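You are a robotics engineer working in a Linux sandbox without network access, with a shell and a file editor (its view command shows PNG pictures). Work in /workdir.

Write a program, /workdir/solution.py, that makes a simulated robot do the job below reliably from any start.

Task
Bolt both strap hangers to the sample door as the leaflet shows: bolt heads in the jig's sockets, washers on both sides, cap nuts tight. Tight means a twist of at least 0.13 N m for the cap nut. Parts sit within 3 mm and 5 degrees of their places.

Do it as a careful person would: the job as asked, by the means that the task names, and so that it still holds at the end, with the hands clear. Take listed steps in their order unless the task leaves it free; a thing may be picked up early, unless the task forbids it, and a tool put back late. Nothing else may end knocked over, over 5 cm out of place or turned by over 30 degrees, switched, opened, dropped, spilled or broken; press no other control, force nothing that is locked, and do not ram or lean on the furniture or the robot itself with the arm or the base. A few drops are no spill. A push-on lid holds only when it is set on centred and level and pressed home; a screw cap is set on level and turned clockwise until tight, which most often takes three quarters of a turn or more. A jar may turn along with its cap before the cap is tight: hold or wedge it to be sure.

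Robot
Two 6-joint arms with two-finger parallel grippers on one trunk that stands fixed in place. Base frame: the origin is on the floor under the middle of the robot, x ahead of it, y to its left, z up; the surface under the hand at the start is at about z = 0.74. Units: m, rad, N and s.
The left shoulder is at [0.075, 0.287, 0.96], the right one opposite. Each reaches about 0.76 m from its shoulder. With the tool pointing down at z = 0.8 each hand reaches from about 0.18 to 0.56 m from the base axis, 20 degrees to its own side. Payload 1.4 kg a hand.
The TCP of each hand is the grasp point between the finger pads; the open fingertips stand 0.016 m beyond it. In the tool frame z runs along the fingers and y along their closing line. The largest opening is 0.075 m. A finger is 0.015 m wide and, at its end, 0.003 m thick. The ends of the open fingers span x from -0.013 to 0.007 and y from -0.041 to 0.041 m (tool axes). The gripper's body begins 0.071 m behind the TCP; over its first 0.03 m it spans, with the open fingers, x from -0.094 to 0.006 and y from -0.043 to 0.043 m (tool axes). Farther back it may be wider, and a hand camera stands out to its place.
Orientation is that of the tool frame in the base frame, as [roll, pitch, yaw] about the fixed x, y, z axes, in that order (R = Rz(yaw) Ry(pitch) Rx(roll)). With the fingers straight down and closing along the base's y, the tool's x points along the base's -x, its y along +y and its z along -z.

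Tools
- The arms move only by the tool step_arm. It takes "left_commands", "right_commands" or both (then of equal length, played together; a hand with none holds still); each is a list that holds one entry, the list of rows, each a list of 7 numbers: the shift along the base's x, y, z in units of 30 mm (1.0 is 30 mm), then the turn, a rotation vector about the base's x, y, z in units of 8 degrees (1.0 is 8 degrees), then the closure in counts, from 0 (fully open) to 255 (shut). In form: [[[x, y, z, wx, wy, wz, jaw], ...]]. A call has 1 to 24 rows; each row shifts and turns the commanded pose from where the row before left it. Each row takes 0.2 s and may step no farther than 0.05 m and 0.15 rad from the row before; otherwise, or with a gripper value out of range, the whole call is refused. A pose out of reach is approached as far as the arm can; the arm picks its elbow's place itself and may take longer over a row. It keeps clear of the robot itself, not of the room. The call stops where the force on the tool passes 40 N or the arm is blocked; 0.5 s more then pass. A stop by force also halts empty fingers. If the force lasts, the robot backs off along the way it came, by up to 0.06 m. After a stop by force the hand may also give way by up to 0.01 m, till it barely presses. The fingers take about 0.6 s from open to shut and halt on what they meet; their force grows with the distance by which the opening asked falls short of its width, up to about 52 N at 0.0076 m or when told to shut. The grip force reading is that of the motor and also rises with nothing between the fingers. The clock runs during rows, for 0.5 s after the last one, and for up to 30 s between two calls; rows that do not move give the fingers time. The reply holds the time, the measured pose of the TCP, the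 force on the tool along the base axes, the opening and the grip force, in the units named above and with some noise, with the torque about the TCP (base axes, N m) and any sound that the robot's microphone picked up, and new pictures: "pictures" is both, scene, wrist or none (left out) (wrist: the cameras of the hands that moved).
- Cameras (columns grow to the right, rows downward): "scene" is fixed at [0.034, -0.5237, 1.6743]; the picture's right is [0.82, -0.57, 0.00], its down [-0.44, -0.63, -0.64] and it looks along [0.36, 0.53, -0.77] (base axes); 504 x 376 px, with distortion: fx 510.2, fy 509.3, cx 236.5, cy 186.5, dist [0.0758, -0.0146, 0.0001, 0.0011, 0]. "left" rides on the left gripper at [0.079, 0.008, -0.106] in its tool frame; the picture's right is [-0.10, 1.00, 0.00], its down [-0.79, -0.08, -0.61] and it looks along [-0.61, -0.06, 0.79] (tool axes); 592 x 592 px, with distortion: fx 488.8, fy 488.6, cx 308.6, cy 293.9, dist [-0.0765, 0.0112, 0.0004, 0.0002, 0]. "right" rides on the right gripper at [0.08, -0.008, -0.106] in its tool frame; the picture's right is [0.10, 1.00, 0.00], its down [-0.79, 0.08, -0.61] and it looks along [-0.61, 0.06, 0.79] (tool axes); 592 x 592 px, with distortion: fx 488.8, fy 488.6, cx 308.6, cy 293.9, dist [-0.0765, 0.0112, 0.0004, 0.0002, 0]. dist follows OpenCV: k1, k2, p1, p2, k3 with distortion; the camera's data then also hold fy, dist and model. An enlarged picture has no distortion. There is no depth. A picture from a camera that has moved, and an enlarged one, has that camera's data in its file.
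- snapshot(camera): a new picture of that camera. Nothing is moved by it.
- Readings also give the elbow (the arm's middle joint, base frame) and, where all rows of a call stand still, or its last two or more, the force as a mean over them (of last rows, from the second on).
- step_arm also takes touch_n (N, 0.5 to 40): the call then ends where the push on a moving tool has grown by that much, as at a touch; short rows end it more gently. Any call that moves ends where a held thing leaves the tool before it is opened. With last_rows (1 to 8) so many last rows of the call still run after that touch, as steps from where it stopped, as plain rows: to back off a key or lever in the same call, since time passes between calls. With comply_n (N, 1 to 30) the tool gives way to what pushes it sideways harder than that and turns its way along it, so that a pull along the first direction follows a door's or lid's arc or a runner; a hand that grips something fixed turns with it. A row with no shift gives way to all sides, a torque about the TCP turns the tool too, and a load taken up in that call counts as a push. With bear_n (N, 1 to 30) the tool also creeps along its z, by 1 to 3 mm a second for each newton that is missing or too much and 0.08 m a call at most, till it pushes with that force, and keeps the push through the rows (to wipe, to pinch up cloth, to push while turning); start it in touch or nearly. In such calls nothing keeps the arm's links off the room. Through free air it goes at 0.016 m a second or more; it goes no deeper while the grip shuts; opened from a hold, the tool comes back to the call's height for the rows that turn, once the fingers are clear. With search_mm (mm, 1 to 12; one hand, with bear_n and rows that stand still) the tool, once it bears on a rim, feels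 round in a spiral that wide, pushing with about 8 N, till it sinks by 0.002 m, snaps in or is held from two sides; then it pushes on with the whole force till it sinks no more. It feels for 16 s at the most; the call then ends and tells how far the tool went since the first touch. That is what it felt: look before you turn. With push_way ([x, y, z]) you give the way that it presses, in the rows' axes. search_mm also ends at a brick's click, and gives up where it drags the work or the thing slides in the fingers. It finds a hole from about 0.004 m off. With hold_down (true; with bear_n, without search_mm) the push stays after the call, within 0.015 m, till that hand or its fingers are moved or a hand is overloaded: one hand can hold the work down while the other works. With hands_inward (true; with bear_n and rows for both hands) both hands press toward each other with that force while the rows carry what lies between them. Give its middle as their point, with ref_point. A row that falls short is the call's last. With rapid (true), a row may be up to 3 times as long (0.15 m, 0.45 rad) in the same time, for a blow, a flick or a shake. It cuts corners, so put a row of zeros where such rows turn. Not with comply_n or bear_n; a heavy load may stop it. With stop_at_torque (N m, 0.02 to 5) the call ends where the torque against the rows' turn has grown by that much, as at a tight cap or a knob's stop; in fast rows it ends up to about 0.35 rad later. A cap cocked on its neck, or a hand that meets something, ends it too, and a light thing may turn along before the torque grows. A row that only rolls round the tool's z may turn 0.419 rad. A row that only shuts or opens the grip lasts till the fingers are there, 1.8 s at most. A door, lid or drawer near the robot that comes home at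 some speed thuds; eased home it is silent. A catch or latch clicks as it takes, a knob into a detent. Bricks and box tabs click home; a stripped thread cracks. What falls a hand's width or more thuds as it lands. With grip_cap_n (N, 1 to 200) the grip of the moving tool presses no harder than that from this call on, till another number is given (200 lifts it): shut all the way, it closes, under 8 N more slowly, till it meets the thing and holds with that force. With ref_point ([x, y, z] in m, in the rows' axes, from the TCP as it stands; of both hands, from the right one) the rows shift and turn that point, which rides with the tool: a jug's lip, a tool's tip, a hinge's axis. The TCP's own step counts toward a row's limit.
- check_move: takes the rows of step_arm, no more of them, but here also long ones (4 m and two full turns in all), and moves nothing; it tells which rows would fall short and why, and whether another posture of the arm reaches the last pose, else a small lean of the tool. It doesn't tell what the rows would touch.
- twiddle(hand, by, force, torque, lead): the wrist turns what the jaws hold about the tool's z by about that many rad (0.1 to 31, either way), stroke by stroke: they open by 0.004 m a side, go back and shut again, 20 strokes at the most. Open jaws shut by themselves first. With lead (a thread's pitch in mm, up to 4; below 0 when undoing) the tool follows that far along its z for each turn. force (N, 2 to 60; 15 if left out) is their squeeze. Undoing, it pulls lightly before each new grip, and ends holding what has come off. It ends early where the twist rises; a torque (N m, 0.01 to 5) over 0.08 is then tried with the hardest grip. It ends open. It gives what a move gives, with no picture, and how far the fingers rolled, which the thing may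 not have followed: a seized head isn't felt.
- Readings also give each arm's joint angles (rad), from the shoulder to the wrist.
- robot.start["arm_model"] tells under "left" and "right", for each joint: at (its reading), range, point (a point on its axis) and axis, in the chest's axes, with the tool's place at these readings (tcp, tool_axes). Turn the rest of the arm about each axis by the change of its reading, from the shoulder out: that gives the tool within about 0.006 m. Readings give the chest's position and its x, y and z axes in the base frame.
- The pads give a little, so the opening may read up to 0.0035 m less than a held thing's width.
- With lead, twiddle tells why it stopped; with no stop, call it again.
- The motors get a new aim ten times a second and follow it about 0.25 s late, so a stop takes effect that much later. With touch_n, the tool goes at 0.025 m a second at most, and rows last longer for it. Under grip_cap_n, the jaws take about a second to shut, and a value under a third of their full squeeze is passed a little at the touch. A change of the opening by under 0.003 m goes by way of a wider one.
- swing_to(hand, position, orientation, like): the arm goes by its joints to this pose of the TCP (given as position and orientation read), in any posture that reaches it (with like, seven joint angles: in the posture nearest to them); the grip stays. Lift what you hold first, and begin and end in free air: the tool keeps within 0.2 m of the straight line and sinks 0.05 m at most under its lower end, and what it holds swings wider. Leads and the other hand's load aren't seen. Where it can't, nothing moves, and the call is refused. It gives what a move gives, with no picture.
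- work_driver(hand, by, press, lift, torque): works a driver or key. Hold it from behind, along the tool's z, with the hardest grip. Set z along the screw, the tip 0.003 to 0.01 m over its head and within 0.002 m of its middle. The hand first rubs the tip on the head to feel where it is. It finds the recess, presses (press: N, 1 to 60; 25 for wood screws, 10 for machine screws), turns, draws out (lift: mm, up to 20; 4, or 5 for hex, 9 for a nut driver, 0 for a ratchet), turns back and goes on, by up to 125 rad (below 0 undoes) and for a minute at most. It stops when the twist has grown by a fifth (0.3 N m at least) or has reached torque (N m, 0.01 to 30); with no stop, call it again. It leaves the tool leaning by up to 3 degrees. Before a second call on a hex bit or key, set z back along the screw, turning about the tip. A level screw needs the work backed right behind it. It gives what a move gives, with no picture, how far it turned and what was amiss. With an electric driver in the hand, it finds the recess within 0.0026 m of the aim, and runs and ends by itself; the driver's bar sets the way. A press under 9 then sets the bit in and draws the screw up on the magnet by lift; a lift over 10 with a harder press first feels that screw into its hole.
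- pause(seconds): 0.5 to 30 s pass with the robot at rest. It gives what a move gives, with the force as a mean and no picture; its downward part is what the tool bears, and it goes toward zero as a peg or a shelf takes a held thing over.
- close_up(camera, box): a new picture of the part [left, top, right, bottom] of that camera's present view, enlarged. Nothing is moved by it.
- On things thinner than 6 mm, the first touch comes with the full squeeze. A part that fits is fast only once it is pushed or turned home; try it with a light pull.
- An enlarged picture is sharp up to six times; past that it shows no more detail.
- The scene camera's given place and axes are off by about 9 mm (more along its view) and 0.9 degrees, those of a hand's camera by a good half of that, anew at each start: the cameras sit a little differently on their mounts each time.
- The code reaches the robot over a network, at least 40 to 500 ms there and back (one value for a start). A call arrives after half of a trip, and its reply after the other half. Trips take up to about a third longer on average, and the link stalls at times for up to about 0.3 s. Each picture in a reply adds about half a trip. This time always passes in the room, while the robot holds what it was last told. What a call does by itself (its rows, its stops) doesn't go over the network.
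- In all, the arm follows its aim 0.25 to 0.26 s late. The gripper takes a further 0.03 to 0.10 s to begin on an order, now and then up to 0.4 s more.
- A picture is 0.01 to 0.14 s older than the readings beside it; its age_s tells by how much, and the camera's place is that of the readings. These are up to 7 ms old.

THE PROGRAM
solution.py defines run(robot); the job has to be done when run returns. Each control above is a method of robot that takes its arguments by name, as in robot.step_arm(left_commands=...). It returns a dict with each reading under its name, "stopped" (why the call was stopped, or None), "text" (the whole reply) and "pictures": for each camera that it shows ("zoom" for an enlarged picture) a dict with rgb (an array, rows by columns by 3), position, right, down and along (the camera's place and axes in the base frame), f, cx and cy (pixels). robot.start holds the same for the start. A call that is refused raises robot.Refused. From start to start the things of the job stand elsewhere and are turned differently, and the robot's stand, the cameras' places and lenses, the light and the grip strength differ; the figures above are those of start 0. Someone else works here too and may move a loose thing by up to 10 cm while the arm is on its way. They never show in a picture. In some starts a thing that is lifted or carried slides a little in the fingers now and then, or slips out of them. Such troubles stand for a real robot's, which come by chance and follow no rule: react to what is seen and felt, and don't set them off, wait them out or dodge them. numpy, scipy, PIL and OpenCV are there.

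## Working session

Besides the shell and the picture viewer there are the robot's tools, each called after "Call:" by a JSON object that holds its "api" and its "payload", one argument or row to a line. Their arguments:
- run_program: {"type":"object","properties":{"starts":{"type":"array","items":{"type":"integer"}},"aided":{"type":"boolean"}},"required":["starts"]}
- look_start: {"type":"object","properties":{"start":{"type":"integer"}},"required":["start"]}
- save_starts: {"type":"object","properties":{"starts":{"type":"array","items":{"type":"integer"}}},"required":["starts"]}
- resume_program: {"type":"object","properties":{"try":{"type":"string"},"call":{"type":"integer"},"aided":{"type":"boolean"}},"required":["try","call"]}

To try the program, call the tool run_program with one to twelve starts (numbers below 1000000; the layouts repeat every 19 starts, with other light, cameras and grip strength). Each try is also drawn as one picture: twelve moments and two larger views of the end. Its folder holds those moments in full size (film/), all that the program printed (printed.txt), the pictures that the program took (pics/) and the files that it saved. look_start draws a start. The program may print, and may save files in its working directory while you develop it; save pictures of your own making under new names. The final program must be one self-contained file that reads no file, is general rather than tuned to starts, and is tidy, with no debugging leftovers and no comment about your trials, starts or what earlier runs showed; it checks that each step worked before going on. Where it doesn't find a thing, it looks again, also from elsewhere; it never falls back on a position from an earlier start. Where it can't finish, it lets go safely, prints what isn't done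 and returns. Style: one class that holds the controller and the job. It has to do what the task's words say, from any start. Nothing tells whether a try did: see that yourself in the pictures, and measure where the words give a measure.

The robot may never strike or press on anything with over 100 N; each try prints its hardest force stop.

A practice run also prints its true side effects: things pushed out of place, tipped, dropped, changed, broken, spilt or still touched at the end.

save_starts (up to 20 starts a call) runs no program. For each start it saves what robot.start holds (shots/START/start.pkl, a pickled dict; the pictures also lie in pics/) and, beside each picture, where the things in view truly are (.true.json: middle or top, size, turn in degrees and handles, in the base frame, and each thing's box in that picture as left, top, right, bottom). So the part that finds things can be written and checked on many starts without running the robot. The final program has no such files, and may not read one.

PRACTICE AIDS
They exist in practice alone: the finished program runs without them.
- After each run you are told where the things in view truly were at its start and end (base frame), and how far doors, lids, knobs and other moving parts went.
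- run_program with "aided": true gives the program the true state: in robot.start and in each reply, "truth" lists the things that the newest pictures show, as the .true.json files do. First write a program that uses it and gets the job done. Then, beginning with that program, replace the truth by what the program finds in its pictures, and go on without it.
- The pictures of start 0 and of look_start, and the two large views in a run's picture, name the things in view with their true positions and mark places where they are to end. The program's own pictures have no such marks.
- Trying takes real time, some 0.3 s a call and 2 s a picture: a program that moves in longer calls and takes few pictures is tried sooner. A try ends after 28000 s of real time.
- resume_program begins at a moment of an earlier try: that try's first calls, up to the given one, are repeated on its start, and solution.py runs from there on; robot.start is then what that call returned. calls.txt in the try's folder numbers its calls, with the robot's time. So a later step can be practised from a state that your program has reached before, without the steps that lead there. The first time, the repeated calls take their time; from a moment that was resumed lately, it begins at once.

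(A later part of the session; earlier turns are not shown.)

```bash
cd /workdir && ls && grep -E "GAVE UP|SETBACK|FETCH" tmp/m_start12/log.txt; echo ---; tail -5 tmp/m11.txt; grep -E "GAVE UP|SETBACK|FETCH|RESULT" tmp/m_start11/log.txt; wc -l src/*.py; df -h . | tail -1
```

```text
build.sh
dev
old
pics
runs
shots
solution.py
src
start0
tmp
264 386s FETCH [746.09 349.72 761.98] 23 23 -5.0 1.4288869885434954
317 485s SETBACK a hanger is not where it was
354 540s FETCH [823.63 383.04 762.05] 23 23 6.0 0.7949096634237951
384 596s GAVE UP a hanger is not to be found
---
calls 329 clock 499.29999999998665 real 222 cpu 219
34 51s RESULT bolt [np.float64(58.1347331654789), False] [-0.06 -0.01  0.    0.   -0.02 -0.7 ]
53 76s RESULT bolt [np.float64(53.39709425455588), False] [ 0.02  0.01  0.    0.   -0.   -0.86]
69 100s RESULT bolt [np.float64(69.12247935693924), False] [-0.04 -0.05  0.02  0.01 -0.   -0.07]
89 131s RESULT bolt [np.float64(57.15314403387336), False] [-0.01  0.    0.   -0.01 -0.01  2.27]
106 159s RESULT bolt [np.float64(68.1221167435326), False] [-0.04 -0.    0.01  0.01 -0.   -0.25]
126 190s RESULT bolt [np.float64(50.274176291170015), False] [ 0.    0.01  0.   -0.01 -0.01  1.53]
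145 219s RESULT washer [np.float64(39.053791779003326), False] [ 0.    0.02  0.01 -0.1   0.09 -0.07]
163 245s RESULT washer [np.float64(38.51106778305241), False] [-0.01 -0.02  0.02 -0.13  0.19  0.17]
183 278s RESULT washer [np.float64(38.39827667801422), False] [-0.01 -0.02  0.02  0.02  0.18 -0.01]
199 305s RESULT washer [np.float64(61.61827976047225), False] [ 0.06  0.07 -0.   -0.    0.    1.23]
218 336s RESULT washer [np.float64(39.96374642058157), False] [-0.02 -0.02  0.    0.06  0.16  0.17]
265 387s RESULT door [np.float64(91.7275615188137), np.True_] [-0.15 -0.01  0.08  0.01  0.03 -0.01]
265 387s FETCH [684.78 369.56 761.99] -15 10 -5.0 1.536923360063347
294 439s GAVE UP a hanger is not to be found
297 445s FETCH [765.93 345.94 762.  ] -16 7 -5.0 0.9423923522572228
326 493s GAVE UP a hanger is not to be found
  395 src/a_geo.py
  209 src/b_model.py
  433 src/c_control.py
  517 src/d_job.py
  157 src/dev.py
   20 src/scenario.py
 1731 total
/dev/vda        252G   34G   49G  41% /
```

```bash
cd /workdir && cat src/a_geo.py src/b_model.py
```

```text
"""Bolts two strap hangers to the sample door in the order of the leaflet.

The arms are soft and their readings are off, so the program keeps one running estimate of the
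arms' errors and of where each thing is, and corrects it by matching the things' edges in every
picture. Parts are lined up by short pulses of the wrist and lowered by the shoulder alone.
"""
from functools import partial
from types import SimpleNamespace as Record

import cv2
import numpy as np
from scipy.spatial import ConvexHull
from scipy.spatial.transform import Rotation

MM = 0.001
MRAD = 0.001
DEG = np.pi / 180
UP = np.array([0.0, 0.0, 1.0])


# ---------------------------------------------------------------- poses

def turn(vector):
    """Rotation matrix of a rotation vector."""
    return cv2.Rodrigues(np.array(vector, float))[0]


def turn_vector(matrix):
    return Rotation.from_matrix(matrix[:3, :3]).as_rotvec()


def pose(place=(0, 0, 0), rotation=(0, 0, 0)):
    """4x4 pose from a place and a rotation vector or matrix."""
    out = np.eye(4)
    out[:3, :3] = rotation if np.ndim(rotation) == 2 else turn(rotation)
    out[:3, 3] = place
    return out


def flat(x=0.0, y=0.0, z=0.0, yaw=0.0):
    """A level pose."""
    return pose((x, y, z), (0, 0, yaw))


def inverse(T):
    return pose(-T[:3, :3].T @ T[:3, 3], T[:3, :3].T)


def apply(T, points):
    return np.asarray(points, float) @ T[:3, :3].T + T[:3, 3]


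def shifted(T, by):
    return pose(T[:3, 3] + by, T[:3, :3])


def raised(T, by):
    return shifted(T, by * UP)


def difference(goal, T):
    """The shift and the turn, in the outer frame's axes, that bring T to the goal."""
    return np.r_[goal[:3, 3] - T[:3, 3], turn_vector(goal[:3, :3] @ T[:3, :3].T)]


def advanced(T, by):
    return pose(T[:3, 3] + by[:3], turn(by[3:]) @ T[:3, :3])


def yaw_of(T):
    return np.arctan2(T[1, 0] - T[0, 1], T[0, 0] + T[1, 1])


def tilt_of(T):
    return np.arccos(np.clip(T[2, 2], -1, 1))


def wrap(angle, period=2 * np.pi):
    return (angle + period / 2) % period - period / 2


def norm(vectors):
    return np.linalg.norm(vectors, axis=-1)


def twist_map(T):
    """Takes a small motion (shift, turn) in the frame T to the frame that T is given in."""
    x, y, z = T[:3, 3]
    out = np.zeros((6, 6))
    out[:3, :3] = out[3:, 3:] = T[:3, :3]
    out[:3, 3:] = np.array([[0, -z, y], [z, 0, -x], [-y, x, 0]]) @ T[:3, :3]
    return out


def eased(rows):
    """Shares of a way, one for each row, that start and end softly."""
    return (1 - np.cos(np.linspace(0, np.pi, rows + 1)[1:])) / 2


def spread(across, up, tilt, yaw):
    """Six sizes for a pose, from millimetres and degrees."""
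    return np.array([across * MM, across * MM, up * MM, tilt * DEG, tilt * DEG, yaw * DEG])


# ---------------------------------------------------------------- shapes

def solid(corners, colour=None, holes=(), outlined=True):
    """A convex piece of a thing, given by its corners in millimetres, less its convex holes."""
    corners = np.asarray(corners, float) * MM
    hull = ConvexHull(corners)
    edges = []
    for i, others in enumerate(hull.neighbors):
        for k, j in enumerate(others):
            first, second = hull.equations[i, :3], hull.equations[j, :3]
            if j > i and first @ second < 0.9999:
                a, b = corners[np.delete(hull.simplices[i], k)]
                cuts = np.linspace(a, b, int(norm(b - a) / (8 * MM)) * outlined + 2)
                edges += [(p, q, first, second) for p, q in zip(cuts, cuts[1:])]
    edges = np.array(edges)
    middle = (corners.min(0) + corners.max(0)) / 2
    return Record(corners=corners, colour=colour, holes=holes, outlined=outlined, middle=middle,
                  radius=norm(corners - middle).max(), edges=edges,
                  planes=np.unique(hull.equations.round(7), axis=0),
                  sharp=(edges[:, 2] * edges[:, 3]).sum(1) < 0.75)


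def box(xs, ys, zs, *args, **options):
    return solid([(x, y, z) for x in xs for y in ys for z in zs], *args, **options)


def lathe(profile, *args, at=(0, 0), sides=28, **options):
    """An upright round piece from (radius, height) pairs."""
    angles = np.arange(sides) * 2 * np.pi / sides
    grow = 1 + (np.pi / sides) ** 2 / 3
    return solid([(at[0] + grow * r * np.cos(a), at[1] + grow * r * np.sin(a), z)
                  for r, z in profile for a in angles], *args, **options)


def hexagon(profile, *args, at=(0, 0), faces=(), **options):
    """An upright six-sided piece from (width across flats, height) pairs; two flats face along y."""
    corners = [(w / 3 ** 0.5, a, z) for w, z in profile for a in range(0, 360, 60)]
    corners += [(r, a, z) for r, z in faces for a in range(0, 360, 15)]
    return solid([(at[0] + r * np.cos(a * DEG), at[1] + r * np.sin(a * DEG), z) for r, a, z in corners],
                 *args, **options)


def visible_edges(piece, eye):
    """The two ends of each edge that shows from the eye unless something hides it."""
    facing = np.einsum("eij,ej->ei", piece.edges[:, 2:], eye - piece.edges[:, 0]) > 0
    shown = (facing[:, 0] != facing[:, 1]) | (facing[:, 0] & piece.sharp)
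    return np.concatenate([piece.edges[shown, :2]] + [h.edges[h.sharp, :2] for h in piece.holes])


def span(piece, eye, rays, grown=0.0):
    """Where each ray enters and leaves a convex piece, and through which planes."""
    slope = rays @ piece.planes[:, :3].T + 1e-12
    reach = (grown - piece.planes[:, :3] @ eye - piece.planes[:, 3]) / slope
    enter, leave = np.where(slope < 0, reach, -np.inf), np.where(slope > 0, reach, np.inf)
    return enter.max(1), leave.min(1), enter.argmax(1), leave.argmin(1)


def hit(piece, eye, rays):
    """Depth and surface normal where each ray meets a piece."""
    depth, leave, plane, _ = span(piece, eye, rays)
    normal = piece.planes[plane, :3]
    for hole in piece.holes:
        begin, end, _, wall = span(hole, eye, rays, 1e-5)
        inside = (begin <= depth) & (depth < end)
        depth = np.where(inside, end, depth)
        normal[inside] = -hole.planes[wall[inside], :3]
    return np.where((depth < leave) & (depth > 0), depth, np.inf), normal


def cast(scene, rays):
    """Depth, expected colour and body along each ray; a body has solids and a pose in the camera."""
    depth, owner = np.full(len(rays), np.inf), np.full(len(rays), -1)
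    colour = np.full((len(rays), 3), 100.0)
    units = rays / norm(rays)[:, None]
    for index, body in enumerate(scene):
        eye = inverse(body.pose)[:3, 3]
        for piece in body.solids:
            middle = apply(body.pose, piece.middle)
            miss = middle @ middle - np.maximum(units @ middle, 0) ** 2
            near = np.flatnonzero(miss < piece.radius ** 2)
            if len(near):
                reach, normal = hit(piece, eye, rays[near] @ body.pose[:3, :3])
                front = reach < depth[near]
                near, light = near[front], 0.42 + 0.58 * np.maximum(normal[front] @ body.up, 0)
                depth[near], owner[near] = reach[front], index
                colour[near] = np.maximum(np.outer(light, piece.colour), 22)
    return depth, colour, owner


# ---------------------------------------------------------------- pictures

def read_picture(data):
    """A picture without distortion, with its pinhole model and the camera's pose as read."""
    focal = np.array([data["f"], data.get("fy", data["f"])], float)
    centre = np.array([data["cx"], data["cy"]], float) - 0.5
    rgb = np.ascontiguousarray(data["rgb"]).astype(np.float32)
    if data.get("dist") is not None:
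        K = np.diag([*focal, 1.0])
        K[:2, 2] = centre
        maps = cv2.initUndistortRectifyMap(K, np.asarray(data["dist"], float), None, K,
                                           rgb.shape[1::-1], cv2.CV_32FC1)
        rgb = np.maximum(cv2.remap(rgb, *maps, cv2.INTER_CUBIC, borderMode=cv2.BORDER_REPLICATE), 0)
    u, _, v = np.linalg.svd(np.array([data["right"], data["down"], data["along"]], float).T)
    return Record(rgb=rgb, focal=focal, centre=centre, size=np.array(rgb.shape[1::-1]),
                  read=pose(data["position"], u @ v))


def project(picture, points):
    points = np.asarray(points, float)
    return points[..., :2] / np.maximum(points[..., 2:], 1e-3) * picture.focal + picture.centre


def rays_through(picture, pixels):
    return np.c_[(pixels - picture.centre) / picture.focal, np.ones(len(pixels))]


def in_frame(picture, pixels, margin=4):
    return ((pixels > margin) & (pixels < picture.size - 1 - margin)).all(-1)


def sample(image, pixels):
    """The image's values at a 2D array of pixel positions."""
    return cv2.remap(image, np.asarray(pixels, np.float32), None, cv2.INTER_LINEAR,
                     borderMode=cv2.BORDER_REPLICATE)


def contrast(first, second):
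    return 2 * (second - first) / (first + second + 12)


def warmth(colour):
    return np.log((colour[..., 0] + 12) / (colour[..., 2] + 12))


def subset(record, chosen):
    return Record(**{name: value[chosen] for name, value in vars(record).items()})


def edge_points(picture, piece, T, spacing=5.0, most=200):
    """Evenly spaced points on a piece's edges, in the camera's frame, and the edges' directions."""
    ends = apply(T, visible_edges(piece, inverse(T)[:3, 3]))
    pixels = project(picture, ends)
    shown = (ends[..., 2] > 0.03).all(1) & in_frame(picture, pixels).any(1)
    ends, run = ends[shown], pixels[shown, 1] - pixels[shown, 0]
    length = norm(run) + 1e-9
    total = np.cumsum(length)
    step = max(spacing, length.sum() / most)
    marks = np.arange(step / 2, length.sum() - 1e-6, step)
    edge = np.searchsorted(total, marks)
    rest = ((total[edge] - marks) / length[edge])[:, None]
    return ends[edge, 0] * rest + ends[edge, 1] * (1 - rest), run[edge] / length[edge, None]


def outline(picture, scene):
    """Points on the edges that a picture should show, with the step in colour across each."""
    points, along, owner = [np.zeros((0, 3))], [np.zeros((0, 2))], [np.zeros(0, int)]
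    for index, body in enumerate(scene):
        for piece in body.solids:
            if body.outlined and piece.outlined:
                found, way = edge_points(picture, piece, body.pose)
                points.append(found)
                along.append(way)
                owner.append(np.full(len(found), index))
    points, along, owner = map(np.concatenate, (points, along, owner))
    pixels, across = project(picture, points), along[:, ::-1] * (-1, 1)
    scale = picture.focal[0] * MM / points[:, 2]
    aside = across * np.maximum(1.8, 0.3 * scale)[:, None]
    depth, colour, met = cast(scene, rays_through(picture, np.r_[pixels, pixels - aside, pixels + aside]))
    depth, colour, met = depth.reshape(3, -1), colour.reshape(3, -1, 3), met.reshape(3, -1)
    step = contrast(colour[1], colour[2])
    by_robot = np.array([body.of_robot for body in scene] + [False])[met[1:]].any(0)
    murky = by_robot & (colour[1:].max((0, 2)) < 65)
    x, y = (points[:, :2] / points[:, 2:]).T
    near, zero = 1 / points[:, 2], np.zeros(len(points))
    motion = np.stack([np.stack([near, zero, -x * near, -x * y, 1 + x * x, -y], 1) * picture.focal[0],
                       np.stack([zero, near, -y * near, -1 - y * y, x * y, x], 1) * picture.focal[1]], 1)
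    marks = Record(points=points, pixels=pixels, along=along, across=across, owner=owner, step=step,
                   warming=np.trunc(np.clip((warmth(colour[2]) - warmth(colour[1])) / 0.2, -1, 1)),
                   scale=scale, motion=motion)
    return subset(marks, (depth[0] > points[:, 2] - 0.4 * MM) & (norm(step) > 0.45) & ~murky
                  & in_frame(picture, pixels))


def edge_candidates(picture, marks, reach, count=4):
    """Offsets and strengths of the best matching edges on each mark's normal.

    Black parts may shine as brightly as the wood beside them, so the step in warmth counts too.
    """
    offsets = np.arange(-reach - 3, reach + 4)
    line = marks.pixels[:, None] + marks.across[:, None] * offsets[:, None]
    profile = sum(sample(picture.rgb, line + marks.along[:, None] * k) for k in range(-2, 3)) / 5
    before = (profile[:, :-4] + 2 * profile[:, 1:-3]) / 3
    after = (2 * profile[:, 3:-1] + profile[:, 4:]) / 3
    by_step = np.einsum("nkc,nc->nk", contrast(before, after), marks.step / (0.6 * norm(marks.step)[:, None] ** 2))
    warming = (warmth(after[:, 2:]) - warmth(before[:, :-2])) * marks.warming[:, None]
    strength = np.maximum(by_step[:, 1:-1], 0) + np.clip(6 * (warming - 0.05), 0, 0.55)
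    slope = norm(after - before)
    left, middle, right = slope[:, :-2], slope[:, 1:-1], slope[:, 2:]
    strength = np.where((middle >= left) & (middle > right) & (strength > 0.2), strength, 0)
    place = offsets[3:-3] + 0.5 * (right - left) / np.maximum(2 * middle - left - right, 1e-3)
    best = np.argsort(-strength, axis=1)[:, :count]
    return np.take_along_axis(place, best, 1), np.minimum(np.take_along_axis(strength, best, 1), 1)


def rough_match(picture, marks, covariance, slack):
    """The likely motion, of about slack pixels at most, that lays the marks best on edges."""
    random = np.random.default_rng(0)
    marks = subset(marks, random.permutation(len(marks.pixels))[:140])
    effect = np.einsum("nai,naj->ij", marks.motion, marks.motion) / len(marks.pixels)
    covariance = np.linalg.solve(np.eye(6) + covariance @ effect / slack ** 2, covariance)
    modes = np.sqrt(np.abs(np.linalg.eigvals(covariance @ effect)))
    if modes.max() < 2.5:
        return np.zeros(6)
    expected = marks.step / norm(marks.step)[:, None] ** 2 + np.outer(marks.warming, (1.2, 0, -1.2))
    weights = [(marks.across[:, k, None] * expected).astype(np.float32) for k in (0, 1)]
    levels = [np.log(picture.rgb + 6)]
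    while len(levels) < 3 and modes.max() > 2 ** (len(levels) + 1):
        levels.append(cv2.pyrDown(levels[-1]))

    def draw(matrix, count):
        return random.multivariate_normal(np.zeros(6), (matrix + matrix.T) / 2, count,
                                          method="eigh", check_valid="ignore")

    tries = draw(1.5 * covariance, int(min(4000, 60 * np.prod(1 + modes / 2 ** len(levels)))))
    for level in reversed(range(len(levels))):
        smooth = cv2.GaussianBlur(levels[level], (0, 0), 2)
        slopes = [cv2.Sobel(smooth, -1, 1 - k, k, scale=5 / 8) for k in (0, 1)]
        local = np.linalg.solve(np.eye(6) + covariance @ effect / (1.2 * 2 ** level) ** 2, covariance) / 2
        for _ in range(3):
            moves = (tries @ marks.motion.reshape(-1, 6).T).reshape(len(tries), -1, 2)
            pixels = ((marks.pixels + moves) / 2 ** level).astype(np.float32)
            answer = sum(np.einsum("knc,nc->kn", sample(s, pixels), w) for s, w in zip(slopes, weights))
            best = tries[np.argsort(-np.clip(answer, -0.1, 0.5).mean(1))[:16]]
            tries = np.r_[best, best[random.integers(0, 16, 250)] + draw(local, 250)]
    return best[0]


def fine_match(marks, offsets, strengths, covariance, present, widths):
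    """Fits the bodies' motions to the candidate edges, ever less willing to heed distant ones.

    Gives the pull on the motions, the information about them and each mark's weight.
    """
    rows = np.arange(len(offsets))
    effect = np.zeros((len(rows), len(present) // 6, 6))
    effect[rows, marks.owner] = np.einsum("na,nai->ni", marks.across, marks.motion)
    effect = effect.reshape(len(rows), -1)
    offsets, motion = offsets + (effect @ present)[:, None], present
    for width in widths:
        width = np.hypot(width, 0.08 * marks.scale)
        fits = strengths ** 2 * np.exp(-0.5 * ((offsets - (effect @ motion)[:, None]) / width[:, None]) ** 2)
        weights = fits.max(1) / (fits.max(1) + 0.1)
        weighted = effect.T * weights / width ** 2
        information = weighted @ effect
        pull = np.linalg.solve(np.eye(len(present)) + information @ covariance,
                               weighted @ offsets[rows, fits.argmax(1)])
        motion = covariance @ pull
    return pull, information, weights


def match_limits(picture, points):
    """Covariance of the error that blur, light and an inexact model leave in a body's match."""
    middle = points.mean(0)
    distance, size = norm(middle), np.sqrt(points.var(0).sum()) + MM
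    blur = 0.25 * distance / picture.focal[0] + 0.03 * MM
    facing = twist_map(pose(middle, np.cross(UP, middle) / distance))
    vague = blur / size * (0.5 + 20 * MM / size)
    spreads = np.r_[[2 * blur + 0.002 * size] * 2, distance * (vague + 0.001), [2 * vague + 0.001] * 3]
    return facing * spreads ** 2 @ facing.T


def relief(rgb, valid, width):
    """Brightness and warmth of colour, each less its local mean."""
    logs = np.log(rgb + 6)
    mask = valid.astype(np.float32)[..., None]
    features = np.dstack([logs.mean(2), 1.5 * (logs[..., 0] - logs[..., 2])]).astype(np.float32) * mask
    weight = cv2.GaussianBlur(mask, (0, 0), width)[..., None] + 1e-6
    return (features - cv2.GaussianBlur(features, (0, 0), width) / weight) * mask


def likeness(image, valid, pattern):
    """How well the pattern fits when it is centred on each pixel of the image."""
    def slide(values, kernel):
        return cv2.filter2D(values.astype(np.float32), -1, kernel, borderType=cv2.BORDER_CONSTANT)

    energy = (pattern ** 2).sum(2)
    area = cv2.dilate((energy > 0.01).astype(np.float32), np.ones((5, 5)))
    product = sum(slide(image[..., k], pattern[..., k]) for k in (0, 1))
    shown = np.maximum(slide(valid, energy), 0.6 * energy.sum())
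    return product / np.sqrt(shown * (np.abs(slide((image ** 2).sum(2), area)) + 0.1 * energy.sum()))


# ---------------------------------------------------------------- the things, in millimetres

BLACK, BRASS, GREY = (26, 24, 26), (135, 98, 20), (112, 112, 116)
WOOD, DARK_WOOD, BENCH = (180, 146, 105), (58, 47, 42), (135, 115, 90)
GRIPPER, SHADE, STRAP = (45, 40, 36), (28, 26, 24), (48, 47, 50)
TABLE_Z = 0.74
SOCKETS = [(30, -100), (-30, -100), (30, 100), (-30, 100)]
COLUMNS = (72, 24, -24, -72)
PEGS = [(x, y) for x in (25, -30) for y in COLUMNS]
ON_BOARD = ([("bolt", (85, y, 8)) for y in COLUMNS] + [("washer", (x, y, 21)) for x, y in PEGS]
            + [("nut", (-85, y, 12)) for y in COLUMNS])
HANDLE_POSTS = [(-68, 0), (68, 0)]
AXLE = (110.3, 0)
DOME = [(8.1, 12.3)] + [(8.1 * np.cos(a), 12.6 + 7.7 * np.sin(a)) for a in np.arange(0, 90, 16) * DEG]

SHAPES = {
    "table": [box((-2000, 2000), (-2000, 2000), (-50, 0), BENCH, outlined=False)],
    "jig": [box((-144.8, 134.8), (-134.8, 134.8), (0, 10.9), GREY),
            box((-134.9, -115.3), (-119.9, 119.9), (12, 16), WOOD),
            *[box((92.5, 127.9), (y - 17.8, y + 17.8), (12, 22), WOOD) for y in (-100, 100)],
            *[lathe([(12.4, 12), (12.4, 22.9)], BRASS, at=at,
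                    holes=[hexagon([(15.1, 21.85), (17.2, 22.9)], at=at),
                           hexagon([(15.1, 17.9), (15.1, 21.85)], at=at)]) for at in SOCKETS]],
    "board": [box((-110, 110), (-95, 95), (0, 12), WOOD,
                  holes=[lathe([(9, 8), (9, 12)], at=(85, y)) for y in COLUMNS]),
              *[lathe([(13.5, 12), (8, 21)], SHADE, at=at, sides=12, outlined=False) for at in PEGS],
              *[lathe([(3.5, 21), (3.5, 24)], WOOD, at=at, sides=12, outlined=False) for at in PEGS]],
    "bolt": [hexagon([(14.3, 0.9), (14.3, 4.9)], BLACK, faces=[(7.14, 0), (7.14, 5.8)]),
             lathe([(4.62, 5.8), (4.45, 42.5), (2.45, 43.55), (0.3, 44)], BLACK)],
    "washer": [lathe([(12.44, 0), (12.44, 2.5)], BLACK, holes=[lathe([(5.26, 0), (5.26, 2.5)])])],
    "nut": [hexagon([(17.47, 0.95), (17.47, 11.2)], BLACK, faces=[(8.7, 0), (8.7, 12.3)]),
            lathe(DOME, BLACK, sides=20)],
    "door": [box((-100, 100), (-130, 130), (0, 27.5), DARK_WOOD,
                 holes=[box((-50, 50), (-70, 70), (17.5, 27.5)),
                        *[lathe([(5.66, 0), (5.66, 27.5)], at=(x + 45, y)) for x, y in SOCKETS]]),
             box((-79.5, 79.5), (-6.1, 6.1), (47.8, 59.5), (40, 40, 40)),
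             *[lathe([(5.8, 27.5), (5.8, 47.8)], BLACK, at=at) for at in HANDLE_POSTS]],
    "hanger": [box((-50, 126), (-16.1, 16.1), (0, 4.35), STRAP,
                   holes=[lathe([(5.55, 0), (5.55, 4.35)], at=(x, 0)) for x in (-30, 30)]),
               lathe([(27.9, -22), (27.9, -18.5)], BLACK, at=AXLE, sides=40),
               lathe([(21, -18.5), (21, -8.5)], BLACK, at=AXLE, outlined=False),
               lathe([(27.9, -8.5), (27.9, -5.5)], STRAP, at=AXLE, sides=40),
               hexagon([(13.4, 4.35), (13.4, 10.6)], STRAP, at=AXLE)],
    "shadow": [box((-50, 126), (-17, 17), (0, 0.1), SHADE, outlined=False)],
}
FACE_HEIGHTS = {"jig": 12, "board": 20, "door": 27.5, "hanger": 22, "bolt": 4, "washer": 2, "nut": 10}
# The heights of the faces on which something may come to lie.
SHELVES = {"table": (0,), "jig": (12,), "door": (17.5, 27.5)}
# The heavy things' weights and centres.
LOADS = {"door": (5.5, np.array([0, 0, 18]) * MM), "hanger": (5.2, np.array([82, 0, -7]) * MM)}
SIX_SIDED = ("bolt", "nut")
NO_LOAD = (0.0, np.zeros(3))
# A hanger stands level on its wheel, or tips over onto its end.
ON_WHEEL = flat(z=22 * MM)
ON_END = pose((-50 * MM, 0, 0), (0, -9.4 * DEG, 0)) @ flat(50 * MM)
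RESTS = {"hanger": [ON_WHEEL, ON_END]}


def bodies(view, placed, outlined=0):
    """Things at poses as a camera has them, the first ones outlined, and the hangers' shadows."""
    def body(solids, T, **marks):
        return Record(solids=solids, pose=view @ T, up=T[2, :3], **marks)

    return ([body(thing.solids, T, outlined=index < outlined, of_robot=thing.kind in ("finger", "hand"))
             for index, (thing, T) in enumerate(placed)]
            + [body(SHAPES["shadow"], flat(*T[:2, 3], TABLE_Z, yaw_of(T)), outlined=False, of_robot=False)
               for thing, T in placed if thing.kind == "hanger"])


# ---------------------------------------------------------------- the arms

def finger(side):
    """A finger in the tool's frame with its pad at y = 0, from (z, farthest x, thickness) cuts."""
    cuts = [(16, -5.5, 2.7), (-12, -26.4, 7.7), (-35, -48, 21), (-58, -94, 32)]
    return [solid([(x, y, z) for z, far, thick in pair for x in (7, far) for y in (0, side * thick)],
                  GRIPPER, outlined=pair[0] == cuts[0]) for pair in zip(cuts, cuts[1:])]


HAND = [box((-94, 9), (-70, 70), (-100, -60), GRIPPER, outlined=False),
        box((-90, -10), (-36, 36), (-200, -100), GRIPPER, outlined=False)]
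WIDE_OPEN = 75 * MM
FINGERTIP = np.array([7, 0, 16]) * MM
# The tool with its fingertips at the origin, pointing along -y and closing along z.
SIDEWAYS = pose((0, 16 * MM, 0), np.array([[-1, 0, 0], [0, 0, -1], [0, -1, 0.0]]))
TOOL_DOWN = np.diag([-1.0, 1.0, -1.0])

AXES = np.eye(3)[[2, 1, 1, 1, 0, 2]]
LINKS = np.array([(20, 0, 0), (0, 0, 264), (-60, 0, 245), (0, 0, 74), (0, 0, 0), (44, 0, 166.3)]) * MM
LINK_WEIGHTS = np.array([0, 13.7, 9.8, 4.4, 3.4, 6.4])
LINK_CENTRES = np.array([(0, 0, 0), (0, 0, 130), (-50, 0, 120), (0, 0, 60), (0, 0, 10), (10, 0, 70)]) * MM
LOWEST = np.array([-2.4, -1.45, 0.40, -1.50, -1.50, -2.02])
HIGHEST = np.array([2.4, 2.0, 2.95, 1.50, 1.50, 2.02])
STIFFNESS = np.array([80.0, 80.0, 80.0, 10.0, 10.0, 10.0])

# How far a joint's aim has to lead it before it moves: alone, and for each N m that it carries.
LEAD = np.array([8.5, 6.2, 7.2, 10, 11.5, 11.5]) * MRAD
LEAD_PER_LOAD = np.array([0, 1.8, 1.55, 12, 12, 12]) * MRAD
DROOP_PER_LOAD = np.array([0, 0.3, 0.7, 1, 3, 3]) * MRAD
# A pulse of one row moves a joint by PULSE_GAIN times what it has beyond its lead and PULSE_START.
PULSE_START = np.array([7, 14, 8, 3.5, 6, 4]) * MRAD
PULSE_GAIN = np.array([0.44, 0.7, 0.75, 0.5, 0.42, 0.4])
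PULSE_SCATTER = np.array([1.5, 2.2, 3.5, 1.0, 0.8, 1.0]) * MRAD
BACKLASH = np.array([2.3, 0, 0, 0, 1.1, 1.0]) * MRAD

# The errors of an arm's readings that are estimated, with their first values and spreads.
OFFSET, PLAY, SAG, BASE, WRIST, DRIFT = (slice(6 * k, 6 * k + 6) for k in range(6))
USUAL_SAG = np.array([0, 1, 0.5, 9, 12, 0]) * MRAD
ERROR_SPREADS = np.r_[np.array([12, 12, 15, 45, 45, 45]) * MRAD,
                      np.array([1.6, 0.4, 0.4, 0.7, 1.2, 1.2]) * MRAD,
                      np.array([0.01, 0.6, 1, 4, 8, 3]) * MRAD,
                      spread(5, 4, 0.6, 0.2), spread(1.5, 1.5, 0.2, 0.1), spread(0.3, 0.3, 0.12, 0.12)]


def chain(base, joints):
    """The tool's pose and each joint's frame."""
    frames, T = [], base
    for axis, angle, link in zip(AXES, joints, LINKS):
        T = T @ pose(rotation=axis * angle)
        frames.append(T)
        T = shifted(T, T[:3, :3] @ link)
    return T, np.array(frames)


def jacobian(frames, point):
    """Shift of a point that rides on the tool, and the tool's turn, for a turn of each joint."""
    axes = np.einsum("jab,jb->ja", frames[:, :3, :3], AXES)
    return np.c_[np.cross(axes, point - frames[:, :3, 3]), axes].T


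def gravity_torques(base, joints, load):
    """What the arm's own weight and a load in its hand put on each joint."""
    tool, frames = chain(base, joints)
    centres = np.einsum("jab,jb->ja", frames[:, :3, :3], LINK_CENTRES) + frames[:, :3, 3]
    weights = np.cumsum(LINK_WEIGHTS[::-1])[::-1]
    middles = np.cumsum((centres * LINK_WEIGHTS[:, None])[::-1], 0)[::-1] / weights[:, None]
    return -jacobian(frames, middles)[2] * weights - jacobian(frames, apply(tool, load[1]))[2] * load[0]


def joint_step(tool, frames, goal):
    """The turn of the joints that brings the tool nearer to a goal."""
    weights = np.array([1, 1, 1, 0.25, 0.25, 0.25])
    effect = jacobian(frames, tool[:3, 3]) * weights[:, None]
    step = np.linalg.solve(effect.T @ effect + 1e-5 * np.eye(6), effect.T @ (weights * difference(goal, tool)))
    return step / max(1, np.abs(step).max() / 0.3)


def refined(base, joints, read, turn_noise):
    """Joint angles, which read coarsely, improved by a reading of the tool's pose."""
    tool, frames = chain(base, joints)
    weights = 0.7 * MRAD / np.repeat([0.25 * MM, turn_noise], 3)
    effect = jacobian(frames, tool[:3, 3]) * weights[:, None]
    return joints + np.linalg.solve(effect.T @ effect + np.eye(6), effect.T @ (weights * difference(read, tool)))


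def cheapest_turns(effect, miss):
    """The turns of as few joints as pay, each turn being uncertain, that take out a miss."""
    best, least = np.zeros(6), np.inf
    for choice in range(1, 64):
        used = np.flatnonzero(choice >> np.arange(6) & 1)
        part = effect[:, used]
        power = (part ** 2).sum(0)
        turns = np.linalg.solve(part.T @ part + np.diag(0.02 * power), part.T @ miss)
        cost = ((miss - part @ turns) ** 2).sum() + power @ (PULSE_SCATTER[used] ** 2 + 0.02 * turns ** 2)
        if cost < least:
            best, least = np.zeros(6), cost
            best[used] = turns
    return best


def ramp(sizes):
    """By how much the aims lead, row by row and beyond friction, to start joints off and turn them so far."""
    kick = PULSE_START + 4 * MRAD
    return [np.maximum(0.3 * sizes, kick), np.clip(kick, 0.7 * sizes, sizes), sizes, sizes]


def heading_of(tool):
    """The way in which a hand leans out, or would."""
    return np.arctan2(-tool[0, 1], tool[1, 1])


def grip_pose(point, yaw, lean):
    """The tool, leaning out along yaw, with the lowest corner of its pads just short of a point."""
    rotation = turn((0, 0, yaw)) @ turn((0, -lean, 0)) @ TOOL_DOWN
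    corner = np.asarray(point) - 2 * MM * np.array([np.cos(yaw), np.sin(yaw), 0])
    return pose(corner - rotation @ FINGERTIP, rotation)


# ---------------------------------------------------------------- the plan

TRAVEL_Z, VIEW_Z = 0.87, 0.97
# Free places on the bench, in the jig's frame, where a part can wait.
LAY_BYS = {"bolt": flat(-0.218, -0.025), "hanger": flat(-0.273, -0.065, 0, 55 * DEG) @ ON_WHEEL}
PITCH = 1.59 * MM
# For each kind of thing: its width in the jaws, and the height of the pads' lowest corner on it.
GRIP_WIDTHS = {"bolt": 8.9 * MM, "washer": 24.9 * MM, "nut": 17.5 * MM, "door": 12.2 * MM, "hanger": 32.2 * MM}
GRIP_POINTS = {"bolt": (0, 0, 27), "washer": (0, 0, -2.5), "nut": (0, 0, 3), "door": (0, 0, 42), "hanger": (45, 0, -2.5)}
# Heights in the jig.
SOCKET_FLOOR, SOCKET_RIM, HEAD_TOP, BOLT_TIP = 17.9 * MM, 22.9 * MM, 23.6 * MM, 61.9 * MM
DOOR_SEAT, DOOR_TOP, STRAP_TOP, WASHER_TOP = 16.2 * MM, 44.2 * MM, 48.6 * MM, 51.1 * MM


def on_bolts(height):
    return [flat(x * MM, y * MM, height) for x, y in SOCKETS]


# The leaflet's steps: what is fitted, and its places in the jig.
STEPS = [("bolt", on_bolts(SOCKET_FLOOR)), ("washer", on_bolts(HEAD_TOP)), ("door", [flat(-45 * MM, 0, DOOR_SEAT)]),
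         ("hanger", [flat(0, y * MM, DOOR_TOP) for y in (-100, 100)]),
         ("washer", on_bolts(STRAP_TOP)), ("nut", on_bolts(WASHER_TOP))]
```

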